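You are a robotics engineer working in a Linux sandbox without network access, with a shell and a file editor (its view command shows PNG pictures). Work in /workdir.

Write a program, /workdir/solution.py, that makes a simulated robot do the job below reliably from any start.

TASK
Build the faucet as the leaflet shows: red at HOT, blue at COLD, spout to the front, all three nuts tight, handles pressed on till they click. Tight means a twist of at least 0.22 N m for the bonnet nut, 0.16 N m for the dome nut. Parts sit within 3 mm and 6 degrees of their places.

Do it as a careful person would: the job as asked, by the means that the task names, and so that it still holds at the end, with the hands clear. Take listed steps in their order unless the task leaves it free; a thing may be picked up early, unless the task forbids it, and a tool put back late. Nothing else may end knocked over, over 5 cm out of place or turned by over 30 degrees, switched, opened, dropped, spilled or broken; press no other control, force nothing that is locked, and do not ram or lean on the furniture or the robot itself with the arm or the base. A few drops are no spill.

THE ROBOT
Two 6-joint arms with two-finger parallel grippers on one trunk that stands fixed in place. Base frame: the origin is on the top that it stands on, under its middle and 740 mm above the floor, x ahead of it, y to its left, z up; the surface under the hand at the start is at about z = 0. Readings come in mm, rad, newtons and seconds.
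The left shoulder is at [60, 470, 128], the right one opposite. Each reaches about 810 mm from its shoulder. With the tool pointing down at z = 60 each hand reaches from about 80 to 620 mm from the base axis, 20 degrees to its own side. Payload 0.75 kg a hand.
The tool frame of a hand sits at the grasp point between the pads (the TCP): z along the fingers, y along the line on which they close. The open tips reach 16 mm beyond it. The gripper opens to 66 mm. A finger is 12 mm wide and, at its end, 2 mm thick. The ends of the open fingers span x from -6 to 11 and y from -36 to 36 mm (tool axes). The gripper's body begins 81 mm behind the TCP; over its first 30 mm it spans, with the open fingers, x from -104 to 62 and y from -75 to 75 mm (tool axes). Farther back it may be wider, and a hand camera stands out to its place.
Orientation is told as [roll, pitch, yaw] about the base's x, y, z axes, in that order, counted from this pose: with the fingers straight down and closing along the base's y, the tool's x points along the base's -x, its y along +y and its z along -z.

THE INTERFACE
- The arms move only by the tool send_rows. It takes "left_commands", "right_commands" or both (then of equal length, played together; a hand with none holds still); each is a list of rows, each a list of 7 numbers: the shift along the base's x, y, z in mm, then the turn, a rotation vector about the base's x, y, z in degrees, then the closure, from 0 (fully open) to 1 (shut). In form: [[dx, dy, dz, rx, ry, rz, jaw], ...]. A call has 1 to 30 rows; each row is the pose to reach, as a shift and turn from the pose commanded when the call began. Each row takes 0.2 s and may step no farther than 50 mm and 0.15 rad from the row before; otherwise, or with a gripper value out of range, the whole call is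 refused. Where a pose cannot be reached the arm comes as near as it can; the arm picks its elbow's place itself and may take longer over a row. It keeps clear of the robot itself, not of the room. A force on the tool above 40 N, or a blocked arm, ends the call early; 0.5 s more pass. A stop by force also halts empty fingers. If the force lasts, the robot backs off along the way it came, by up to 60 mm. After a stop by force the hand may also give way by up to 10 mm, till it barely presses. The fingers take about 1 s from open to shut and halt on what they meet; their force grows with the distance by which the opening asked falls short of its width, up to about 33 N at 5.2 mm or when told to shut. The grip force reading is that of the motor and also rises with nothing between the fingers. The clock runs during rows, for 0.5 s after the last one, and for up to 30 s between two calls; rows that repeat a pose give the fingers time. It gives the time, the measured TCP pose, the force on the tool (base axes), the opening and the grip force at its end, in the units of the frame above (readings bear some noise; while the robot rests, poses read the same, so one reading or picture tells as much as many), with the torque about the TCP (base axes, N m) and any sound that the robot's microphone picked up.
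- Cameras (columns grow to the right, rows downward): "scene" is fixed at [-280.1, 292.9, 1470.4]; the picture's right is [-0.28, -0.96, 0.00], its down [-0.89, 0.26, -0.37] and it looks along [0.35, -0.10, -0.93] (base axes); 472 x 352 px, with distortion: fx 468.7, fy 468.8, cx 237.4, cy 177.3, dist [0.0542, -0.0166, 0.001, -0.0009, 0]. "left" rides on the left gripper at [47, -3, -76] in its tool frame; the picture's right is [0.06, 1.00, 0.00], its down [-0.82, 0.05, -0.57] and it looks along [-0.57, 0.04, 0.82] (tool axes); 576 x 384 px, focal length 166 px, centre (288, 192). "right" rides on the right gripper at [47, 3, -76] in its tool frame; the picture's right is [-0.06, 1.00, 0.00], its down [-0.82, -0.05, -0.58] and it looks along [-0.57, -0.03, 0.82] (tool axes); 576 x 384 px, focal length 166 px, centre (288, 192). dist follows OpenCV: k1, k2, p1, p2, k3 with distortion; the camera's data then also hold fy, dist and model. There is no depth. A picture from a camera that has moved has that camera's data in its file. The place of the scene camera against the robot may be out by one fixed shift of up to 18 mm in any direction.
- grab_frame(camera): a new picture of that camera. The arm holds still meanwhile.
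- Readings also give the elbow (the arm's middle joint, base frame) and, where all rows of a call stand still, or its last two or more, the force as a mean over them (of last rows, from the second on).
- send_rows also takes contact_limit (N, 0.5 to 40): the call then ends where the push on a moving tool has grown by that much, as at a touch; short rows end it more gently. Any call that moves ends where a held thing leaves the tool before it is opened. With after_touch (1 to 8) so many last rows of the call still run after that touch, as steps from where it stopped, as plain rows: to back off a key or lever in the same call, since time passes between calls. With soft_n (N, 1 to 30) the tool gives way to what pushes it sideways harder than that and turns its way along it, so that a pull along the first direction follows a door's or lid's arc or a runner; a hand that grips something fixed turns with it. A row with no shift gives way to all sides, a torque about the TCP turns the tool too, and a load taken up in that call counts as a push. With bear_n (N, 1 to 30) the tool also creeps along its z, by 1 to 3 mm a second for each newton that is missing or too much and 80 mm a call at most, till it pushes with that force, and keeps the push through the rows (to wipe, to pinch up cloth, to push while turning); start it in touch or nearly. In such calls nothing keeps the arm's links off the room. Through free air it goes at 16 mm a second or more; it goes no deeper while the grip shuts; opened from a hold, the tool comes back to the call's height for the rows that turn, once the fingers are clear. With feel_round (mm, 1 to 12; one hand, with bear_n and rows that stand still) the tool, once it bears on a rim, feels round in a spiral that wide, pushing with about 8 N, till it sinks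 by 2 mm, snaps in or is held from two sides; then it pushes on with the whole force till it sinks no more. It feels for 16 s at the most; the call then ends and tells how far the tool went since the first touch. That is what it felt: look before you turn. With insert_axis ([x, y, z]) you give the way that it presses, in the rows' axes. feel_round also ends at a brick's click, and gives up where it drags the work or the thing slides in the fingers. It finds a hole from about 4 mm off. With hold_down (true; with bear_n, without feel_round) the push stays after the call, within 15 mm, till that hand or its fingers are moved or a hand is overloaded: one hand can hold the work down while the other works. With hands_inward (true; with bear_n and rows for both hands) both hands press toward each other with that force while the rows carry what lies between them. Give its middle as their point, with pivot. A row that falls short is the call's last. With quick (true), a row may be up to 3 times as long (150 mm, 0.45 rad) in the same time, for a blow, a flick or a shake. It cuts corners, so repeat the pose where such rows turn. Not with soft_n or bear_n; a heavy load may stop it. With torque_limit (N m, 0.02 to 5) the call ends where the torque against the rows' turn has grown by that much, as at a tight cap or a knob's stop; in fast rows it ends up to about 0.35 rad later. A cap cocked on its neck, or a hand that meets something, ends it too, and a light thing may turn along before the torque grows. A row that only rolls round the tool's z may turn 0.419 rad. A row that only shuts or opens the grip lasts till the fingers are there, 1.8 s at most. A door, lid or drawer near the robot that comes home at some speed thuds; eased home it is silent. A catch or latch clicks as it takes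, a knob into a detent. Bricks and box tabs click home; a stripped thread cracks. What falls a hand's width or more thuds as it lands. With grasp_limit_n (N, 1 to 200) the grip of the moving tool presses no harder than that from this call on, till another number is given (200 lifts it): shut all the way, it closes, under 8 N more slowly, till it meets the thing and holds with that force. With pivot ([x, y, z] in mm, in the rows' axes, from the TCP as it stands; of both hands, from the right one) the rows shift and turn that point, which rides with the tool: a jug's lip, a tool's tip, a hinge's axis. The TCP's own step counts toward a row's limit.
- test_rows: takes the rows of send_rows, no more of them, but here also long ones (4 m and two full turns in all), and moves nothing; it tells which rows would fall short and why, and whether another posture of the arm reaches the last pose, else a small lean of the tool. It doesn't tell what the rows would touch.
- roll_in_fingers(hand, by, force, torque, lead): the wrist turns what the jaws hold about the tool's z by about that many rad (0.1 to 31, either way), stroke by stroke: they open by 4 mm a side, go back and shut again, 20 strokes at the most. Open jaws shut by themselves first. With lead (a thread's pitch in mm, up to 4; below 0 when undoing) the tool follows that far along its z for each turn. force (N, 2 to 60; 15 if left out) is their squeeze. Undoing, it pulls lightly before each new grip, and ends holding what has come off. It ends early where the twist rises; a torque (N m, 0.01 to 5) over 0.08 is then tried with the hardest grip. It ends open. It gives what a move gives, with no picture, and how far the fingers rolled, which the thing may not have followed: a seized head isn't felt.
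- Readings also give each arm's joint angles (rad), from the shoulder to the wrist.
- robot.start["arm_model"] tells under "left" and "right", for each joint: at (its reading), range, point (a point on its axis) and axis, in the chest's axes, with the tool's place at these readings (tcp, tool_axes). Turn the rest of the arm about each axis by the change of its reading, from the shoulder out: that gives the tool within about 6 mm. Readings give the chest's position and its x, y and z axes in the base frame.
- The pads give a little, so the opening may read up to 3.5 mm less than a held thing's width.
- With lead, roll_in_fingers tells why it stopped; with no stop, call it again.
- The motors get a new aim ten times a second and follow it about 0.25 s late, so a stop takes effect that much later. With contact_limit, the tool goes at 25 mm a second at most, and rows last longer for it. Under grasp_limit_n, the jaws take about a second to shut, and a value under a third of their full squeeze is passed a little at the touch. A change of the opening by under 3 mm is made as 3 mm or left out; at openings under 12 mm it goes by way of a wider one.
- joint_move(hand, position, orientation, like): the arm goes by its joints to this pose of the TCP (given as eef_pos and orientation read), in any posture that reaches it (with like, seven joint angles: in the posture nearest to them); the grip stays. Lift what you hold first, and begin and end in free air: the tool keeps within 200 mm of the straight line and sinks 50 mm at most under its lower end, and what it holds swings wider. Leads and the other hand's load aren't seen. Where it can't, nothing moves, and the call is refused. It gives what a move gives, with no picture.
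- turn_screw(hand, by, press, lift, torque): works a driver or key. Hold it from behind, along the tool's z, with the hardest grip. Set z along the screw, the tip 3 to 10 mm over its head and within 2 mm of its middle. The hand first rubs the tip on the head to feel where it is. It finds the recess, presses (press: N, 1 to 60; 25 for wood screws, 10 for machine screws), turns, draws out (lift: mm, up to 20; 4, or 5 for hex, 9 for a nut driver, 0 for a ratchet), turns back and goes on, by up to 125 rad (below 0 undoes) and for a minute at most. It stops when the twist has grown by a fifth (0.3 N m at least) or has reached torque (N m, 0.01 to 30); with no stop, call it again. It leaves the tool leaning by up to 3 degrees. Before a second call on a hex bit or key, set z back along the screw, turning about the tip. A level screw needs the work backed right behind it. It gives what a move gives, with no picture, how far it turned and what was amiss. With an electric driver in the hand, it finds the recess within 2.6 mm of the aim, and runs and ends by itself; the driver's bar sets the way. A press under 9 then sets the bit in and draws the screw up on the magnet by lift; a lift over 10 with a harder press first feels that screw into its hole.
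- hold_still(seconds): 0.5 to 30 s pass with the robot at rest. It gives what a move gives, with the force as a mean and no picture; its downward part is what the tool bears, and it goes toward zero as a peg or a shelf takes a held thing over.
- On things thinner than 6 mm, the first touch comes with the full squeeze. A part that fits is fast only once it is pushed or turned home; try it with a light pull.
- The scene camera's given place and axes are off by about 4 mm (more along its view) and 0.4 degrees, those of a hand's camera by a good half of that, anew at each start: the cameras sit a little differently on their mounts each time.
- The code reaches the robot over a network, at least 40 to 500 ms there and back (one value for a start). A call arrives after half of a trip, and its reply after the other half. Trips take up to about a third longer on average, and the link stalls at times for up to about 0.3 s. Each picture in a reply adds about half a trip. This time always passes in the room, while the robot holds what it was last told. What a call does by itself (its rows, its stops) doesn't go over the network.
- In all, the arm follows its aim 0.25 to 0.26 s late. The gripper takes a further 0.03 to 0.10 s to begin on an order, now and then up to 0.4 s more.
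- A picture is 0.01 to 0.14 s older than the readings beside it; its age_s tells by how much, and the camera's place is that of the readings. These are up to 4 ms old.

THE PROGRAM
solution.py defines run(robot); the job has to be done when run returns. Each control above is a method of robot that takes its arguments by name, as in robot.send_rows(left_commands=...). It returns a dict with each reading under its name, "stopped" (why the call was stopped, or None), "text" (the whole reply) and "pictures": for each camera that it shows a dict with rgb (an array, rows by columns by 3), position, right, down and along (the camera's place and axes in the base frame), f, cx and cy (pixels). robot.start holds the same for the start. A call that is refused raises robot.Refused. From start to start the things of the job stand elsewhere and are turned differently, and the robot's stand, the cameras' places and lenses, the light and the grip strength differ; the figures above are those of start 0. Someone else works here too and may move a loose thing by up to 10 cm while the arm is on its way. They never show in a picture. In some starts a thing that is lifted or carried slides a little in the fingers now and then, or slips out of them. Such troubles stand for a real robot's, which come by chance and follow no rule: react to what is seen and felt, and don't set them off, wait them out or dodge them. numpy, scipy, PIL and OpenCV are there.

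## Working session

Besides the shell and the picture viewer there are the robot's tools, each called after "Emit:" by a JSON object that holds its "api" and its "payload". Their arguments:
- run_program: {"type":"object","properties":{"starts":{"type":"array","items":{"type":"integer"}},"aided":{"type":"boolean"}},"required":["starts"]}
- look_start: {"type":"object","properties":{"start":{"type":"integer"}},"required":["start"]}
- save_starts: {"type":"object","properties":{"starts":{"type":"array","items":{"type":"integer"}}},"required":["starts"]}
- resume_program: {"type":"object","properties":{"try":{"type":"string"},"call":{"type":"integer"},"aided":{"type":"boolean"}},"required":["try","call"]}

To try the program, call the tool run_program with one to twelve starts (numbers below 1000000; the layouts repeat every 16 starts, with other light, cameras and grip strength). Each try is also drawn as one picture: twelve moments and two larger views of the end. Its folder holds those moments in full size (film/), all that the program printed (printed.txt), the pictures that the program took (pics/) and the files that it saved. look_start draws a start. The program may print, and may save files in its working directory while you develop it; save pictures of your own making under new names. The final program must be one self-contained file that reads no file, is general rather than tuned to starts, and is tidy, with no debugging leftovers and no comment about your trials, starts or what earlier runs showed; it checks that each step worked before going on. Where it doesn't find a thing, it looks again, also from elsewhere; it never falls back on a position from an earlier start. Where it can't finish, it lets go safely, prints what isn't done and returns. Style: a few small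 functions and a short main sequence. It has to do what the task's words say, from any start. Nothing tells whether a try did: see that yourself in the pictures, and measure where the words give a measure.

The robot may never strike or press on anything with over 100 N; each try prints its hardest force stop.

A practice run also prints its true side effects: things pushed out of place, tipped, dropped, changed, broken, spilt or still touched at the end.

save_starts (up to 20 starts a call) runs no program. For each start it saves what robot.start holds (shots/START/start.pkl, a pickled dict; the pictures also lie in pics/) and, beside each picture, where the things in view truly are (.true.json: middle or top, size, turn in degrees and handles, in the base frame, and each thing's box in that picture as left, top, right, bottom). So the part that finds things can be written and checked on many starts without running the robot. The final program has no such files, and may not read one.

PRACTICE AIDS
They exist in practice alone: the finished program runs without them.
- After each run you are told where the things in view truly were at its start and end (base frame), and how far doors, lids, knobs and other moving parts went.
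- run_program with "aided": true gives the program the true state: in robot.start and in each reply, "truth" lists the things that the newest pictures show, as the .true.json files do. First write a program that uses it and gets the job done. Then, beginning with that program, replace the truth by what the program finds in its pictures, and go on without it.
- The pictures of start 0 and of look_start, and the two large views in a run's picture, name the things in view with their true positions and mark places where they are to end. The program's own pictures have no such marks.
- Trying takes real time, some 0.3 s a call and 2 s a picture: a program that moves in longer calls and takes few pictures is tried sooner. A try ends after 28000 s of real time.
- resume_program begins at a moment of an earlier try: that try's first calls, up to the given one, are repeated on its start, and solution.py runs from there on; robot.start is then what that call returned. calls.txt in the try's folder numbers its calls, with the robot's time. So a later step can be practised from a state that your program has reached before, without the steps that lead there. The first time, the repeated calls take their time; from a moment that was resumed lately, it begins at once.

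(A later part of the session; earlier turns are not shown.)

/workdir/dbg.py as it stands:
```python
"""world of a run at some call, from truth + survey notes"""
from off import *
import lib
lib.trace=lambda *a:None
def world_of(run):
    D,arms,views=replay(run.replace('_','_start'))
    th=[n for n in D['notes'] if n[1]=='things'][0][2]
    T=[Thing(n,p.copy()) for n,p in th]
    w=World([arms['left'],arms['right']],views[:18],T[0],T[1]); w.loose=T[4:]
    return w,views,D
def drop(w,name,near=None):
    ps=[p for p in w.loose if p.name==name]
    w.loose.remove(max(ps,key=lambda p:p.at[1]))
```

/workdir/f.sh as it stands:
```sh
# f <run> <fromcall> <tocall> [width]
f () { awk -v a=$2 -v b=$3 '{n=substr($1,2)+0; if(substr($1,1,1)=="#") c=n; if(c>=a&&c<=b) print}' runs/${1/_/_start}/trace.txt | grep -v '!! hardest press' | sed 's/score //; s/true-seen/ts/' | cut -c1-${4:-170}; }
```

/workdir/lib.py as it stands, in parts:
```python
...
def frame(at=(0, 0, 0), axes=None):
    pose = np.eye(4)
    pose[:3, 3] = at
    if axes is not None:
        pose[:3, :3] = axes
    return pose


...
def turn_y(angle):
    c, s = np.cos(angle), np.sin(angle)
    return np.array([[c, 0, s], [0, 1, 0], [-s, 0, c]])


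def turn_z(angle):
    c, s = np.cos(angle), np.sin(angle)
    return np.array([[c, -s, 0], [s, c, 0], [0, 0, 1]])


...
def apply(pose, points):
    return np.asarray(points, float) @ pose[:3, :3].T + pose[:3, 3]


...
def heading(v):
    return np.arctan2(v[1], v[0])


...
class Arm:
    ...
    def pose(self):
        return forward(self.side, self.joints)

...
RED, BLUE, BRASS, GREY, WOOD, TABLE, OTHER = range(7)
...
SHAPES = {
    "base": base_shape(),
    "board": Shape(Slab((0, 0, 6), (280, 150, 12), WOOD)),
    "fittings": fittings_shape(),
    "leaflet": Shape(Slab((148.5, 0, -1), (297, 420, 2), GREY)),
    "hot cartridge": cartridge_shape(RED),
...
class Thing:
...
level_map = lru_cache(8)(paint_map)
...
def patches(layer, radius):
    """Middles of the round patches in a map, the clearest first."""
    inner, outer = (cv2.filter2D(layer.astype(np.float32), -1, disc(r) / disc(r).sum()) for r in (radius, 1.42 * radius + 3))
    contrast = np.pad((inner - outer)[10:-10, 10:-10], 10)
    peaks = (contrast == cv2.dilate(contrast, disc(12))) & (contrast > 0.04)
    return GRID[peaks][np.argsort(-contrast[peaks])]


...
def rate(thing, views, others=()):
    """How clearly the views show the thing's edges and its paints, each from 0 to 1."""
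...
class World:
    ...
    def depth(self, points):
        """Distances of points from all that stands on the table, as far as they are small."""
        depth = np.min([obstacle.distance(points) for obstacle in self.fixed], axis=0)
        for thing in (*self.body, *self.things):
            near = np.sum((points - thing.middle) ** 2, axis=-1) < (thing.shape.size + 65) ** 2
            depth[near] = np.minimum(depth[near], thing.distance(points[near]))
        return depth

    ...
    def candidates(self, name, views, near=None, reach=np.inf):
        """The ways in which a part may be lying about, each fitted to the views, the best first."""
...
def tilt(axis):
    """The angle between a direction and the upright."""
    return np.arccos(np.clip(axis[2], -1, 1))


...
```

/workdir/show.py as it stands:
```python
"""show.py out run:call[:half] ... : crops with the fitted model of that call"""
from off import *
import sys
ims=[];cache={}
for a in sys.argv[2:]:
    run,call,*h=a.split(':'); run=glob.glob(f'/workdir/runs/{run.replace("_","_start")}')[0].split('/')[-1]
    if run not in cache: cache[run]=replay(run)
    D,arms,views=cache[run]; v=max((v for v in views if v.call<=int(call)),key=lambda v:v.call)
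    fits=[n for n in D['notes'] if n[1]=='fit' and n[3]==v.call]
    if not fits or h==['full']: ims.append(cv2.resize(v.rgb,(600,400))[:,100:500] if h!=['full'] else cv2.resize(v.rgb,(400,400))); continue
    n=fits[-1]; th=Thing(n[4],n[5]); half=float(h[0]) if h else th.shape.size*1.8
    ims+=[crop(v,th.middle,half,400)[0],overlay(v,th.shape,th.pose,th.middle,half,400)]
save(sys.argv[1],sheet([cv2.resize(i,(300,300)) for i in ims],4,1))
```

```bash
cd /workdir && ./py show.py a 034_351:62 034_351:64 034_351:86:60 034_351:149:60 034_351:456:130 034_351:458:110
```

```text
(no output)
```

View /workdir/v/a.png

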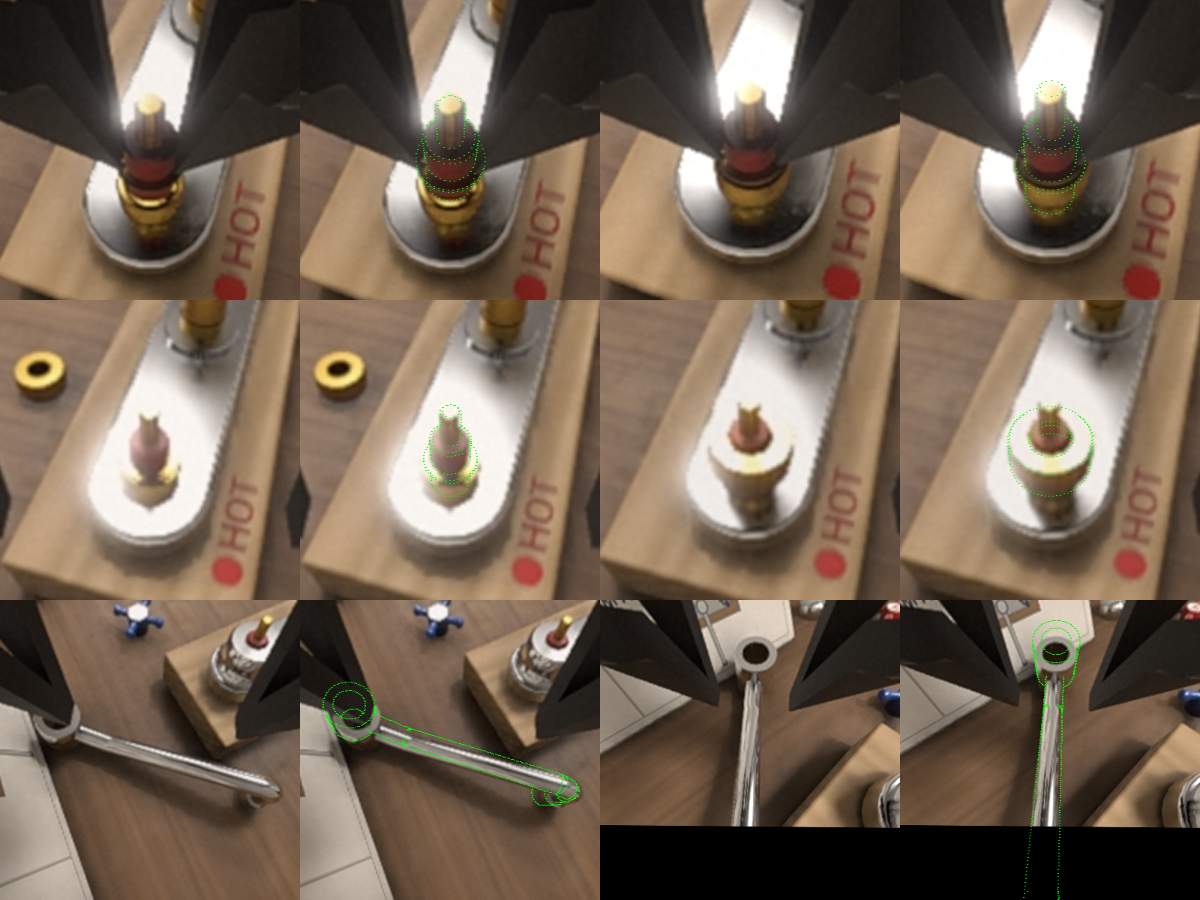

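```bash
cd /workdir && sed -n 120,170p src/c7_world.py
```

```text
    def apart(self, points):
        """Distances of points from the loose parts, as seen from above."""
        skins = [apply(part.pose, part.shape.points)[:, :2] for part in self.loose]
        return KDTree(np.concatenate([[(1e4, 0)], *skins])).query(points[..., :2])[0]

    def floors(self, name, points):
        """The heights at which a part may rest, each with a mask of the points where it may."""
        outside = self.board.distance(points * [1, 1, 0] + 6 * UP)
        floors = [(0.0, outside > -5), (BOARD_TOP, outside < 6)]
        for top in (42.0, 60.0) * (name != "spout"):
            under, over = (self.base.distance(points * [1, 1, 0] + z * UP) for z in (top - 10, top + 4))
            floors.append((top, (under < 0) & (over > 0)))
        return floors + [(BOARD_TOP + 8, outside < 0)] * (name == "bearing ring")

    def candidates(self, name, views, near=None, reach=np.inf):
        """The ways in which a part may be lying about, each fitted to the views, the best first."""
        found = []
        for look in LOOKS[name]:
            axes = Rotation.from_euler("zxy", look.lean, degrees=True).as_matrix()
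            lift = axes[2] @ look.spot - (SHAPES[name].points @ axes[2]).min()
            for k, (floor, _) in enumerate(self.floors(name, GRID[0, :1])):
                spots = patches(level_map(tuple(views), 5 * round((floor + lift) / 5))[..., look.paint], look.radius)
                spots = spots[self.floors(name, spots)[k][1]] + (floor + lift) * UP
                if near is not None:
                    spots = spots[np.linalg.norm((spots - near)[:, :2], axis=1) < reach]
                room = np.minimum(self.depth(spots) - min(lift, look.radius) / 2, self.apart(spots) - 0.7 * look.radius)
                for spot in spots[room > 0][:6]:
                    poses = [frame(spot, turn_z(2 * np.pi * n / look.yaws) @ axes) @ frame(-np.array(look.spot))
                             for n in range(look.yaws)]
                    found += [thing for thing in self.try_poses(name, look, poses, best_views(views, spot, self.things))
                              if self.floors(name, apply(thing.pose, [look.spot]))[k][1]]
        return sorted(found, key=lambda thing: -thing.merit)

    def try_poses(self, name, look, poses, views):
        if look.yaws > 1:
            skins = painted_skin(SHAPES[name], np.array(poses), 60)[0]
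            poses = [pose for pose, depth in zip(poses, self.depth(skins)) if np.percentile(depth, 15) > -5]
        if not poses or not views:
            return []
        thing = likeliest(name, poses, views)
        thing = likeliest(name, spread_out(thing.pose, 6, 3, (-3, 0, 3) if look.yaws > 1 else (0,)), views, 400)
        return [fit_resting([thing], views, [3, 3, 0.4, 0, 0, 0.1 * (look.yaws > 1)], self.things, look.lean[2] % 180)]
```

```bash
cd /workdir && . ./f.sh; f 034_351 380 425 | grep -v "offset\|lower" | cut -c1-170; cat > /tmp/s1.py <<'EOF'
from dbg import *
w,views,D=world_of('034_351')
w.loose=[p for p in w.loose if 'handle' in p.name or 'dome' in p.name]
print('leaflet',w.leaflet.at,'board',w.board.at)
for calls in ((454,456),(461,463),(470,472,474)):
    vs=[v for v in views if calls[0]-1<=v.call<=calls[-1]]; print([v.call for v in vs])
    for c in w.candidates('spout',vs,np.array([425.,94,30]),170): print('  ',c.at,'tilt %.0f yaw %.0f'%(np.degrees(tilt(c.axis)),np.degrees(heading(c.pose[:3,0]))),np.round(c.score,2).tolist())
    T=Thing('spout',frame((497.6,24.1,5),turn_z(np.radians(135.4))@turn_y(np.radians(12.5))))
    print(' true',rate(T,vs,w.things), 'depth at spot',w.depth(apply(T.pose,[(0,0,43)])),np.percentile(w.depth(apply(T.pose,T.shape.points)),[0,15]))
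    sp=patches(level_map(tuple(vs),50)[...,GREY],19); print(sp[np.linalg.norm(sp-[490,30,0],axis=1)<60])
print(SHAPES['spout'].points.min(0),[( nod,(SHAPES['spout'].points@turn_y(np.radians(nod))[2]).min()) for nod in (0,10,12.5,14,17)])
EOF
./py /tmp/s1.py
```

```text
#381 held: bearing ring [257.  388.3  59.4] tilt 1 yaw -0.4 0.77/0.89 hand [-0.5 -0.1 14.3] ts [0.  0.7 0.6] foot 59 tilt 1 yaw -90
#384 base: base [222.   53.4   0. ] tilt 0 yaw -176.9 0.69/0.80 ts [ -1.   -0.4 -19.5] foot 0 tilt 0 yaw -177
#384 held: bearing ring [225.   48.7 141.1] tilt 1 yaw -132.3 0.82/0.97 hand [ 1.1  0.1 14.9] ts [-0.   0.3 -0.1] foot 141 tilt 1 yaw 141
#392 base: base [222.   53.4  -0.1] tilt 0 yaw -176.8 0.75/0.81 ts [ -1.   -0.4 -19.4] foot 0 tilt 0 yaw -177
#392 held: bearing ring [222.1  52.8 116.5] tilt 0 yaw -132.3 0.86/0.95 hand [ 0.7  0.1 15.7] ts [-0.1  0.2  0.5] foot 117 tilt 0 yaw 141
#403 base: base [222.   53.8   0.1] tilt 0 yaw -176.7 0.74/0.93 ts [ -1.   -0.8 -19.6] foot 0 tilt 0 yaw -177
#403 held: bearing ring [222.1  53.6  70.6] tilt 0 yaw -132.3 0.85/0.99 hand [ 0.7  0.2 16.2] ts [-0.1 -0.6  1.4] foot 72 tilt 0 yaw 141
#408 base: base [222.2  53.2  -0. ] tilt 0 yaw -176.9 0.78/0.88 ts [ -1.2  -0.2 -19.5] foot 0 tilt 0 yaw -177
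#408 inspect: bearing ring [222.3  53.4  66. ] tilt 0 yaw 93.1 0.75/0.97 ts [-0.3 -0.4 -0. ] foot 66 tilt 0 yaw 141

#408 move: spout left cost 9.4 at [315.2 562.8  26.1] to [ 80.4 180.7  19.5] tilts 16 15 cpu 132
#410 loose: spout [255.2 507.   19.3] tilt 90 yaw 19.0 0.68/0.99 ts [-0.7  1.7  0.6] foot -9 tilt 90 yaw -161
#412 loose: spout [254.9 506.9  19.2] tilt 90 yaw 19.1 0.69/1.00 ts [-0.2  1.7  0.7] foot -9 tilt 90 yaw -161
#416 closed in: [313.  562.1  26.4] miss [-0.3  1.1  0.4] F [-4.  -0.8 -0.5] Tz 0.02 q6 2.41 gap 40.3
#417 shut: [313.4 563.   25.6] miss [ 0.1  2.  -0.3] F [-4.  -0.3  0.4] Tz -0.12 q6 2.42 gap 16.9
#419 held: spout [253.  502.9  70.7] tilt 90 yaw 19.5 0.74/1.00 hand [-82.5   3.    7.7] ts [ 2.1  2.1 -0.8] foot 42 tilt 91 yaw -133
#421 held: spout [ 79.  182.2  55.5] tilt 91 yaw -26.2 0.67/1.00 hand [-83.4   1.8   9. ] ts [ 3.1 -2.8  6.5] foot 35 tilt 91 yaw -142
#425 set down: [161.8 175.7  31.6] miss [-1.2 -0.8  0. ] F [-0.5 -0.2  0.1] Tz 0.00 q6 1.78 gap 16.9
leaflet [522.3 141.9   1.6] board [345.6 424.9   0. ]
[454, 456]
   [498.2  18.6  22.1] tilt 17 yaw 135 [0.58, 0.93]
   [511.8  14.4   6.1] tilt 12 yaw 137 [0.48, 0.89]
   [486.7  35.9   6.4] tilt 12 yaw 136 [0.48, 0.78]
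   [503.9   8.4  19.5] tilt 90 yaw 156 [0.49, 0.68]
   [515.8  13.5  22.1] tilt 17 yaw 98 [0.41, 0.96]
   [357.  146.4   6.2] tilt 12 yaw -39 [0.46, 0.75]
   [356.5 154.   22.1] tilt 17 yaw -41 [0.45, 0.76]
   [511.5  15.2   0. ] tilt 0 yaw 141 [0.41, 0.9]
   [513.8  30.8  19.5] tilt 90 yaw 121 [0.49, 0.62]
   [362.4 169.4  19.5] tilt 90 yaw -24 [0.46, 0.68]
   [529.6  12.6   6.1] tilt 12 yaw 93 [0.38, 0.96]
   [507.8  38.4  19.5] tilt 90 yaw 121 [0.47, 0.57]
   [486.2  20.6  26.7] tilt 92 yaw 154 [0.42, 0.63]
   [360.4 144.9  -0. ] tilt 0 yaw -36 [0.4, 0.69]
   [344.8 151.2  19.5] tilt 90 yaw -62 [0.41, 0.65]
   [524.4 164.9  22.1] tilt 17 yaw -91 [0.32, 0.99]
   [524.5  60.2  22.1] tilt 17 yaw 92 [0.33, 0.92]
   [391.4 104.9  19.5] tilt 90 yaw -58 [0.39, 0.63]
   [406.6 117.3   6.1] tilt 12 yaw -46 [0.38, 0.66]
   [529.8 157.   -0. ] tilt 0 yaw -96 [0.3, 0.99]
   [480.3  43.8   0.1] tilt 0 yaw 139 [0.37, 0.65]
   [398.2 117.4  22.1] tilt 17 yaw -41 [0.36, 0.66]
   [406.8 102.8   0. ] tilt 0 yaw -35 [0.34, 0.7]
   [529.  164.    6.2] tilt 12 yaw -88 [0.28, 0.99]
   [412.5 123.5  19.5] tilt 90 yaw -27 [0.33, 0.71]
   [449.6  98.   19.5] tilt 90 yaw -38 [0.34, 0.61]
   [481.3  58.6  19.5] tilt 90 yaw 120 [0.35, 0.47]
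   [535.5  13.4  -0.1] tilt 0 yaw 95 [0.24, 0.99]
   [462.5  38.2  19.4] tilt 90 yaw 153 [0.33, 0.49]
   [451.7 102.1  19.5] tilt 90 yaw 130 [0.3, 0.36]
 true (np.float64(0.7092456062197775), np.float64(0.9549658830513595)) depth at spot [49.3] [ 9. 27.]
[[530.  14.   0.]
 [512.  22.   0.]
 [468.  52.   0.]
 [456.  66.   0.]
 [528.  64.   0.]
 [486.  34.   0.]]
[461, 463]
   [364.2 165.5   6.2] tilt 12 yaw -48 [0.5, 0.68]
   [393.2 140.4  19.5] tilt 90 yaw -24 [0.42, 0.73]
   [471.9  54.    6.3] tilt 12 yaw 137 [0.44, 0.65]
   [367.1 174.1  19.4] tilt 90 yaw -26 [0.44, 0.65]
   [355.  150.8  22. ] tilt 17 yaw -39 [0.42, 0.66]
   [516.8 -16.   22.1] tilt 17 yaw 92 [0.35, 0.94]
   [345.4 158.2  19.4] tilt 90 yaw -64 [0.41, 0.62]
   [376.7 140.6  22.1] tilt 17 yaw -43 [0.41, 0.64]
   [462.3  62.9   0. ] tilt 0 yaw 137 [0.42, 0.56]
   [522.9 -33.1  22.1] tilt 17 yaw 94 [0.32, 0.92]
   [383.5 113.5  19.5] tilt 90 yaw -58 [0.38, 0.67]
   [523.7 -24.4   6.2] tilt 12 yaw 92 [0.31, 0.96]
   [389.4 129.2   6.2] tilt 12 yaw -44 [0.37, 0.66]
   [475.   18.6  19.5] tilt 90 yaw 150 [0.39, 0.56]
   [388.3 123.4   0. ] tilt 0 yaw -40 [0.36, 0.66]
   [496.8  43.6  19.4] tilt 90 yaw 117 [0.39, 0.57]
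   [465.   42.8  19.5] tilt 90 yaw 153 [0.41, 0.48]
   [518.4 163.2   0. ] tilt 0 yaw -90 [0.29, 0.96]
   [372.3 145.8   0. ] tilt 0 yaw -44 [0.35, 0.61]
   [512.6 226.6   0. ] tilt 0 yaw -91 [0.32, 0.77]
   [508.6 239.3   6.1] tilt 12 yaw -79 [0.31, 0.76]
   [524.1 -19.5  -0. ] tilt 0 yaw 96 [0.25, 0.96]
   [446.9 103.   19.5] tilt 90 yaw -38 [0.31, 0.59]
   [522.5 171.4   3.4] tilt 14 yaw -86 [0.25, 0.93]
   [449.6  87.5  19.4] tilt 90 yaw 119 [0.31, 0.43]
   [484.9 212.8  22.1] tilt 17 yaw 59 [0.22, 0.62]
   [452.3  50.9  19.5] tilt 90 yaw -65 [0.24, 0.5]
   [388.4 -31.8  22.1] tilt 17 yaw -124 [0.28, 0.34]
   [299.4 137.1  19.5] tilt 90 yaw 115 [0.18, 0.17]
   [266.9 107.   19.5] tilt 90 yaw 130 [0.16, 0.19]
 true (np.float64(0.7010318893805849), np.float64(0.9560896749072416)) depth at spot [49.3] [ 9. 27.]
[[518. -22.   0.]
 [454.  64.   0.]
 [466.  50.   0.]
 [508.  52.   0.]
 [512.  14.   0.]
 [530.  62.   0.]
 [530.  16.   0.]
 [532.  40.   0.]]
[470, 472, 474]
   [365.5 162.9   6.2] tilt 12 yaw -48 [0.48, 0.72]
   [362.9 168.6  19.4] tilt 90 yaw -22 [0.49, 0.67]
   [360.2 155.4  22. ] tilt 17 yaw -43 [0.46, 0.7]
   [392.  114.4  19.6] tilt 90 yaw -63 [0.42, 0.68]
   [513.2 253.5   6.1] tilt 12 yaw -85 [0.36, 0.87]
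   [346.5 154.5  19.6] tilt 90 yaw -64 [0.41, 0.62]
   [503.  243.2  22.1] tilt 17 yaw -81 [0.34, 0.85]
   [387.3 139.2   6.1] tilt 12 yaw -47 [0.37, 0.7]
   [372.4 152.6  -0. ] tilt 0 yaw -48 [0.39, 0.64]
   [406.2 137.   19.5] tilt 90 yaw -29 [0.35, 0.69]
   [495.2  44.7  19.5] tilt 90 yaw 118 [0.39, 0.55]
   [412.8 114.5   6.2] tilt 12 yaw -48 [0.33, 0.69]
   [400.1 126.2  -0.1] tilt 0 yaw -49 [0.32, 0.72]
   [433.  115.   19.4] tilt 90 yaw -36 [0.33, 0.65]
   [505.9 -40.6  22.1] tilt 17 yaw 85 [0.27, 0.97]
   [419.7 108.1  -0. ] tilt 0 yaw -53 [0.3, 0.74]
   [497.4 204.   -0. ] tilt 0 yaw 63 [0.33, 0.6]
   [515.9 -38.4   6.1] tilt 12 yaw 88 [0.24, 0.97]
   [481.8 194.3  22. ] tilt 17 yaw 64 [0.28, 0.73]
   [531.1 152.6  -0. ] tilt 0 yaw -99 [0.24, 0.99]
   [539.7 203.5  22.1] tilt 17 yaw -99 [0.24, 0.93]
   [497.3 204.8   6.2] tilt 12 yaw 66 [0.28, 0.71]
   [522.3 -40.6   0. ] tilt 0 yaw 93 [0.23, 0.98]
   [441.  104.2  19.5] tilt 90 yaw 122 [0.31, 0.4]
   [479.1  70.6  19.5] tilt 90 yaw -35 [0.25, 0.58]
   [458.9  48.2  19.5] tilt 90 yaw -61 [0.23, 0.53]
   [370.9 -29.4  22.1] tilt 17 yaw 31 [0.24, 0.48]
   [494.6  56.9  19.4] tilt 90 yaw -32 [0.19, 0.64]
   [361.9 -19.7  19.5] tilt 90 yaw 44 [0.21, 0.34]
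   [367.5 -54.3  19.5] tilt 90 yaw -22 [0.18, 0.27]
 true (np.float64(0.7063733561491105), np.float64(0.9651264202160424)) depth at spot [49.3] [ 9. 27.]
[[530.  62.   0.]
 [452.  66.   0.]
 [466.  52.   0.]
 [506.   8.   0.]
 [530.  16.   0.]
 [512.  42.   0.]]
[-19.5 -19.5   0. ] [(0, np.float64(0.0)), (10, np.float64(-3.1703535554381803)), (12.5, np.float64(-6.158801995559507)), (14, np.float64(-11.479751991234451)), (17, np.float64(-22.09440771557288))]
```

```bash
cd /workdir && ls && cat final.sh build.sh && diff -r src bak/src13 && wc -l src/*
```

```text
ba.py
ba9.pkl
bak
build.sh
cal
dbg.py
det.py
det2.py
det3.py
dev.py
drop.py
e1.py
exp.py
f.sh
final.sh
fit9.pkl
fitk.py
fr.py
jt.py
kin.py
lib.py
log.pkl
m1.py
mkworld.py
mock.py
moved.py
off.py
pics
plantest.py
pr.sh
py
rec.py
runs
sfm.py
sfm5.pkl
sfm5.txt
sfm9.pkl
shots
show.py
solution.py
src
start0
stats.py
sub.py
tools.py
toss.py
trace.txt
twist.py
under.py
unlog.py
v
#!/bin/bash
# builds the tidy solution.py (no dev lines)
cd /workdir; cat src/*.py | sed '/#dev$/d' | python3 -c "import sys; print(sys.stdin.read().rstrip())" > solution.py
#!/bin/bash
# ./build.sh [extra files]: lib.py = sources, solution.py = sources + extras
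cd /workdir; cat src/*.py > lib.py; cat lib.py "$@" > solution.py
   138 src/a_geometry.py
   193 src/b_arm.py
    95 src/c0_view.py
   138 src/c1_shapes.py
    64 src/c2_models.py
   121 src/c4_fit.py
   178 src/c5_find.py
   105 src/c6_calib.py
   164 src/c7_world.py
    60 src/c8_astray.py
    41 src/d_tour.py
   345 src/e_plan.py
   188 src/f_watch.py
   369 src/g_hands.py
   150 src/h_job.py
  2349 total
```

```bash
cd /workdir && cat src/c7_world.py src/f_watch.py
```

```text
# ------------------------------------------------------------------- world

BOARD_TOP, CLUTTER_HEIGHT = 12.0, 105.0


class Hull:
    """A convex obstacle: what lies behind all of its planes, each given by a point and a normal."""

    def __init__(self, *planes):
        self.normals = unit(np.array([normal for _, normal in planes], float))
        self.levels = np.array([np.dot(point, normal) for (point, _), normal in zip(planes, self.normals)])

    def distance(self, points):
        return (points @ self.normals.T - self.levels).max(-1)


class Clutter:
    """Unknown things on the table, taken as columns over the larger patches that they cover, with a margin."""

    def __init__(self, covered):
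        covered = covered.astype(np.uint8)
        footprint = cv2.dilate(covered & cv2.dilate(cv2.erode(covered, disc(16)), disc(26)), disc(6))
        inside, outside = (cv2.distanceTransform(m, cv2.DIST_L2, 5) for m in (footprint, 1 - footprint))
        self.field = CELL * (outside - inside)

    def distance(self, points):
        row, column = (np.clip((points[..., k] - GRID[0, 0, k]) / CELL + 0.5, 0, self.field.shape[k] - 1).astype(int)
                       for k in (0, 1))
        return np.maximum(self.field[row, column], points[..., 2] - CLUTTER_HEIGHT)


def robot_body():
    foot = Shape(Lathe([(0, 0, OTHER), (105, 0, OTHER), (105, 10, OTHER), (68, 10, OTHER), (68, 85, OTHER),
                        (50, 85, OTHER), (50, 170, OTHER), (0, 170, OTHER)]))
    mast = Shape(rod((0, 0, 0), (0, 0, 35), 50, OTHER), rod((0, 0, 0), (0, 0, 105), 40, OTHER),
                 rod((0, 0, 90), (-80, -10, 550), 28, OTHER))
    return [Thing("mast", np.eye(4), mast)] + [Thing("foot", frame(at * [1, 1, 0]), foot) for at in SHOULDERS.values()]


def leaflet_stand(leaflet):
    """The space under the leaflet and its back leaf."""
    across, normal = leaflet.pose[:3, 1], leaflet.axis
    ridge = apply(leaflet.pose, [297, 0, 0])
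    return Hull((ridge, normal), (ridge, unit(normal * [-1, -1, 0]) + [0, 0, 0.2]), (ridge, UP),
                (ridge + 212 * across, across), (ridge - 212 * across, -across))


def bare_map(views):
    """Where some view shows bare table or wood."""
    shown = (view.sample(view.paints[..., WOOD:] * view.free[..., None], GRID).sum(-1) for view in views)
    return np.any([cv2.blur(layer, (5, 5)) > 0.8 for layer in shown], axis=0)


def find_wall(grey):
    """The wall along the table's left edge: the line beyond which the map most plainly turns grey."""
    contrast = cv2.filter2D(grey.astype(np.float32), -1, np.r_[np.full(6, -2.0), 0, np.ones(12)][None], anchor=(6, 0))

    def plainness(line):
        x = np.arange(160, 600, 4.0)
        y = line[0] + line[1] * (x - 380)
        return read_pixels(contrast, np.column_stack([y - GRID[0, 0, 1], x - GRID[0, 0, 0]]) / CELL).sum()

    y, slope = max(itertools.product(np.arange(540, 740, 2.0), np.arange(-0.15, 0.15, 0.01)), key=plainness)
    return Hull(((380, y, 0), (slope, -1, 0)))


class World:
    """What is known of the table and the things on it."""

    def __init__(self, arms, views, base, board):
        self.arms, self.base, self.board, self.leaflet = arms, base, board, find_leaflet(views)
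        self.fittings, self.loose, self.mounted = Thing("fittings", board.pose), [], []
        self.absent, self.last_seen, self.base_astray = [], {}, False
        paints = paint_map(views, 0)
        arms[0].wall = arms[1].wall = find_wall(paints[..., GREY])
        self.fixed, self.body = [arms[0].wall, leaflet_stand(self.leaflet)], robot_body()
        self.fixed.append(Clutter(~bare_map(views) & (paints[..., WOOD:].sum(-1) < 0.5) & (self.depth(GRID + 5 * UP) > 15)))

    @property
    def things(self):
        things = self.base, self.board, self.fittings, self.leaflet, *self.loose, *self.mounted
        return [thing for thing in things if thing not in self.absent]

    def missing(self, name):
        return COUNTS[name] - sum(thing.name == name for thing in self.things)

    def other_than(self, arm):
        return next(other for other in self.arms if other is not arm)

    def without(self, *things):
        """The world as it would be with some things taken away."""
        other = copy.copy(self)
        other.absent = [*self.absent, *things]
        return other

    def holding(self, part):
        """The world as it would be with a part added."""
        other = copy.copy(self)
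        other.loose = [*self.loose, part]
        return other

    def forget(self, part):
        """Takes a loose part off the list, and notes where to look for it."""
        self.loose.remove(part)
        self.last_seen[part.name] = part.middle

    def place_base(self, base):
        """Takes a new pose of the base, with all that is on it."""
        change = base.pose @ np.linalg.inv(self.base.pose)
        for thing in (self.base, *self.mounted):
            thing.pose = change @ thing.pose

    def depth(self, points):
        """Distances of points from all that stands on the table, as far as they are small."""
        depth = np.min([obstacle.distance(points) for obstacle in self.fixed], axis=0)
        for thing in (*self.body, *self.things):
            near = np.sum((points - thing.middle) ** 2, axis=-1) < (thing.shape.size + 65) ** 2
            depth[near] = np.minimum(depth[near], thing.distance(points[near]))
        return depth

    def apart(self, points):
        """Distances of points from the loose parts, as seen from above."""
        skins = [apply(part.pose, part.shape.points)[:, :2] for part in self.loose]
        return KDTree(np.concatenate([[(1e4, 0)], *skins])).query(points[..., :2])[0]

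    def floors(self, name, points):
        """The heights at which a part may rest, each with a mask of the points where it may."""
        outside = self.board.distance(points * [1, 1, 0] + 6 * UP)
        floors = [(0.0, outside > -5), (BOARD_TOP, outside < 6)]
        for top in (42.0, 60.0) * (name != "spout"):
            under, over = (self.base.distance(points * [1, 1, 0] + z * UP) for z in (top - 10, top + 4))
            floors.append((top, (under < 0) & (over > 0)))
        return floors + [(BOARD_TOP + 8, outside < 0)] * (name == "bearing ring")

    def candidates(self, name, views, near=None, reach=np.inf):
        """The ways in which a part may be lying about, each fitted to the views, the best first."""
        found = []
        for look in LOOKS[name]:
            axes = Rotation.from_euler("zxy", look.lean, degrees=True).as_matrix()
            lift = axes[2] @ look.spot - (SHAPES[name].points @ axes[2]).min()
            for k, (floor, _) in enumerate(self.floors(name, GRID[0, :1])):
                spots = patches(level_map(tuple(views), 5 * round((floor + lift) / 5))[..., look.paint], look.radius)
                spots = spots[self.floors(name, spots)[k][1]] + (floor + lift) * UP
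                if near is not None:
                    spots = spots[np.linalg.norm((spots - near)[:, :2], axis=1) < reach]
                room = np.minimum(self.depth(spots) - min(lift, look.radius) / 2, self.apart(spots) - 0.7 * look.radius)
                for spot in spots[room > 0][:6]:
                    poses = [frame(spot, turn_z(2 * np.pi * n / look.yaws) @ axes) @ frame(-np.array(look.spot))
                             for n in range(look.yaws)]
                    found += [thing for thing in self.try_poses(name, look, poses, best_views(views, spot, self.things))
                              if self.floors(name, apply(thing.pose, [look.spot]))[k][1]]
        return sorted(found, key=lambda thing: -thing.merit)

    def try_poses(self, name, look, poses, views):
        if look.yaws > 1:
            skins = painted_skin(SHAPES[name], np.array(poses), 60)[0]
            poses = [pose for pose, depth in zip(poses, self.depth(skins)) if np.percentile(depth, 15) > -5]
        if not poses or not views:
            return []
        thing = likeliest(name, poses, views)
        thing = likeliest(name, spread_out(thing.pose, 6, 3, (-3, 0, 3) if look.yaws > 1 else (0,)), views, 400)
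        return [fit_resting([thing], views, [3, 3, 0.4, 0, 0, 0.1 * (look.yaws > 1)], self.things, look.lean[2] % 180)]


# -------------------------------------------------------- moving and looking

def go(world, arm, pose, held=None):
    path = plan_path(world, arm, pose, held)
    arm.sag = np.clip(arm.sag, -0.015, 0.015)  # a larger sag holds only for the posture in which it was learnt
    must(arm.follow(let_down(world, arm, path, held) if held else path) or arm.check_step())


def park(world, arm):
    if np.abs(arm.goal - PARKED[arm.side]).max() > 0.5:
        go(world, arm, PARKED[arm.side])


def travel(world, arm, pose, held=None):
    """Takes one hand to a pose, with the other one out of its way unless that offers a part."""
    other = world.other_than(arm)
    if not other.shut:
        park(world, other)
    go(world, arm, pose, held)


def is_sure(part):
    return part.merit > kind_of(part.name).least_merit


def look_from(world, point, back, height, earlier=(), side=(0, 0, 0)):
    """Takes a view of a point from a free place above it, away from earlier views and best on the given side of it."""
    poses = [frame(point, turn_z(yaw) @ DOWN @ turn_y(pitch)) @ frame((back, 0, -height))
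             for yaw in YAWS for pitch in (0, -0.35)]
    eyes = [apply(pose, world.arms[0].mount[:3, 3]) for pose in poses]
    hidden = np.array([world.depth(np.linspace(eye, point, 12)[:-4]).min() < 3 for eye in eyes])
    known = np.array([sum(max(1 - np.linalg.norm(eye - view.eye) / 150, 0) for view in earlier) for eye in eyes])
    arm, (pose,) = easiest(world, [[pose] for pose in poses], OPEN, hidden + 2 * known - 2.5 * np.array(poses)[:, :3, 0] @ side)
    arm.closure = 0.0
    travel(world, arm, pose)
    return arm.look()


def add_parts(world, candidates, count=1):
    """Enters so many of the candidates as are sure and not the same. Returns them."""
    found = []
    for part in filter(is_sure, candidates):
        if len(found) < count and all(np.linalg.norm(part.middle - other.middle) > 25 for other in found):
            found.append(part)
    world.loose += found
    trace("found", candidates, found)  #dev
    return found


def look_round(world, name, point, reach, leaning=False):
    """Looks from several sides for a part near a point, if asked also for a leaning one. Returns whether it is there."""
    views = []
    with suppress(Trouble):
        for _ in range(3):
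            views.append(look_from(world, point * [1, 1, 0], 20, 170, views))
            if len(views) > 1 and add_parts(world, world.candidates(name, views, point, reach)):
                return True
    return leaning and len(views) > 1 and bool(add_parts(world, leaning_candidates(world, name, views, point, reach)))


def take_stock(world, views):
    """Finds all loose parts anew in views of the whole table."""
    for part in list(world.loose):
        world.forget(part)
    for name in filter(world.missing, LOOKS):
        add_parts(world, world.candidates(name, views), world.missing(name))
    level_map.cache_clear()


def search(world, name):
    """Looks for a part: round where it was last known, then all over the table, then closely there and at what resembles it."""
    places = [(world.last_seen[name], 110)] if name in world.last_seen else []
    if any(look_round(world, name, point, 170) for point, _ in places):
        return
    views = []
    for arm in world.arms:
        arm.closure = 0.0
        for stop in TOURS[arm.side]:
            travel(world, arm, hand_pose(*stop))
            views.append(arm.look())
    take_stock(world, views)
    if world.missing(name):
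        places += [(guess.middle, 50) for guess in world.candidates(name, views)[:4]]
        if not any(look_round(world, name, point, reach, leaning=True) for point, reach in places):
            raise Lost(f"the {name} is nowhere to be seen")


def see_loose(world, part, views):
    """The part as fitted to near views of it."""
    others, spout = world.things, part.name == "spout"
    leaning = spout or abs(part.axis[2]) < 0.99
    spin = leaning or kind_of(part.name).turns < 24
    if part.at[2] > 200:
        starts = [part.moved(part.pose @ frame((x, y, 0))) for x in (-6, 0, 6) for y in (-6, 0, 6)]
        return best_rated([fit(start, views, [3, 3, 3, 0.02, 0.02, 0.02], others) for start in starts], views, others)
    starts = [part, likeliest(part.name, spread_out(part.pose, 4, 2, (-3, 0, 3) if spin else (0,)), views, 400)]
    starts += [part.moved(part.pose @ frame((x, 0, 0))) for x in (-5, 5) if spout]
    return fit_resting(starts, views, [3, 3, 1, 0, 0, 0.06 * spin], others, leaning)


def see_held(world, view, held):
    """Refits a held part's pose in the tool's frame to a view. It counts as shifted between the pads only if that is plain."""
    pinch, spout = frame((0, 0, TIP - 5)), held.name == "spout"

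    def best_fit(starts, roll, lean):
        poses = [view.tool @ pinch @ frame(z * UP, turn_y(angle)) @ np.linalg.inv(pinch) @ held.pose @ frame(slide * PIPE)
                 for slide, z, angle in starts]
        spread = [1.5, 0.2, 1.5, roll if spout else 0.003, lean, 0.02]
        fits = [fit(held.moved(pose), [view], spread, world.things, view.tool @ pinch) for pose in poses]
        return best_rated(fits, [view], world.things)

    if held.name == "dome nut":  # to the camera it is a mirroring ball, which shows neither its lean nor its distance
        best = best_fit([(0, 0, 0)], 0.01, 0.004)
    else:
        straight = best_fit([(0, 0, 0), (0, 4, 0)], 0.01, 0.03 if spout else 0.004)
        slid = best_fit([*itertools.product((0,), (0, 4), (-0.3, -0.1, 0.1, 0.3)), *[(-6, 0, 0), (6, 0, 0)] * spout], 0.08, 0.06)
        best = slid if slid.score[0] > straight.score[0] + 0.035 else straight
    trace("held", view, best)  #dev
    held.pose = np.linalg.inv(view.tool) @ best.pose


def watch_base(world, view, *held):
    """Refits the base to a view. A poor fit is undone; with much of the base in sight, it means that the base has been moved."""
    ends, start = [(-SEAT_SPACING, 0, 0), (SEAT_SPACING, 0, 0)], world.base.pose
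    others = [*world.without(world.base).things, *held]
    for _ in range(4):
        before = apply(world.base.pose, ends)
        world.place_base(fit(world.base, [view], [3, 3, 1.5, 0, 0, 0.02], others, reaches=(5, 3, 2, 1.2, 0.8)))
        if np.abs(apply(world.base.pose, ends) - before)[:, :2].max() < 1.5:
            break
    world.base.score = rate(world.base, [view], others)
    trace("base", view, world.base)  #dev
    if world.base.score[0] < 0.48:
        world.place_base(world.base.moved(start))
        if len(visible_edges(world.base, view, others)[0]) > 250:
            world.base_astray = True
            raise Trouble("the base is no longer where it was")


def find_base_again(world):
    views = []
    for _ in range(3):
        views.append(look_from(world, world.base.at, 40, 240, views))
    start = shifted(world.base.pose, -world.base.at[2] * UP)
    world.place_base(find_large("base", spread_out(start, 110, 10, range(-30, 31, 6)), views))
    world.base_astray = False


def hidden_edges(part, view, others):
    """How clearly a view shows the edges that the part would hide if it were there, from 0 to 1."""
    strengths = [np.full(12, 0.5)]
    for thing in others:
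        points, directions = visible_edges(thing, view, [other for other in others if other is not thing])
        hidden = ~in_sight(view, apply(thing.pose, points), [part])
        if hidden.any():
            strengths.append(edge_clearness(view, thing.pose, points[hidden], directions[hidden]))
    return np.concatenate(strengths).mean()


def see_mounted(part, view, others):
    """The part as fitted to a view, at whatever height and turn it sits on the base."""
    kind = kind_of(part.name)
    starts = [shifted(part.pose, lift * UP) for lift in np.arange(0, kind.entry - kind.home + 4, 4)]
    if kind.turns < 24:
        swivelled = [start @ frame(axes=turn_z(yaw)) for start in starts for yaw in np.radians(range(-60, 61, 3))]
        starts += list(most_promising(part.name, [np.array(swivelled)], [view])[-4:])
    spread = [0.5, 0.5, 2, 0.02, 0.02, 0.1 * (kind.turns < 24)]
    return best_rated([fit(part.moved(start), [view], spread, others, frame(start[:3, 3])) for start in starts], [view], others)


def inspect(world, part):
    """Looks from the side at a part's place on the base, along the pipe if it is the spout. Returns the part as seen there."""
    others, views = world.without(part).things, []
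    for _ in range(3):
        view = look_from(world, part.at + 15 * UP, 50, 75, views, part.pose[:3, 0] * (part.name == "spout"))
        watch_base(world, view)
        seen = see_mounted(part, view, others)
        trace("inspect", view, seen)  #dev
        if np.prod(seen.score) > 0.55:
            return seen
        if part.name != "bearing ring" and seen.score[0] > hidden_edges(seen, view, others) + 0.08:
            return seen
        views.append(view)
    world.mounted.remove(part)
    world.last_seen[part.name] = part.at
    raise Trouble("it is not on its place")
```

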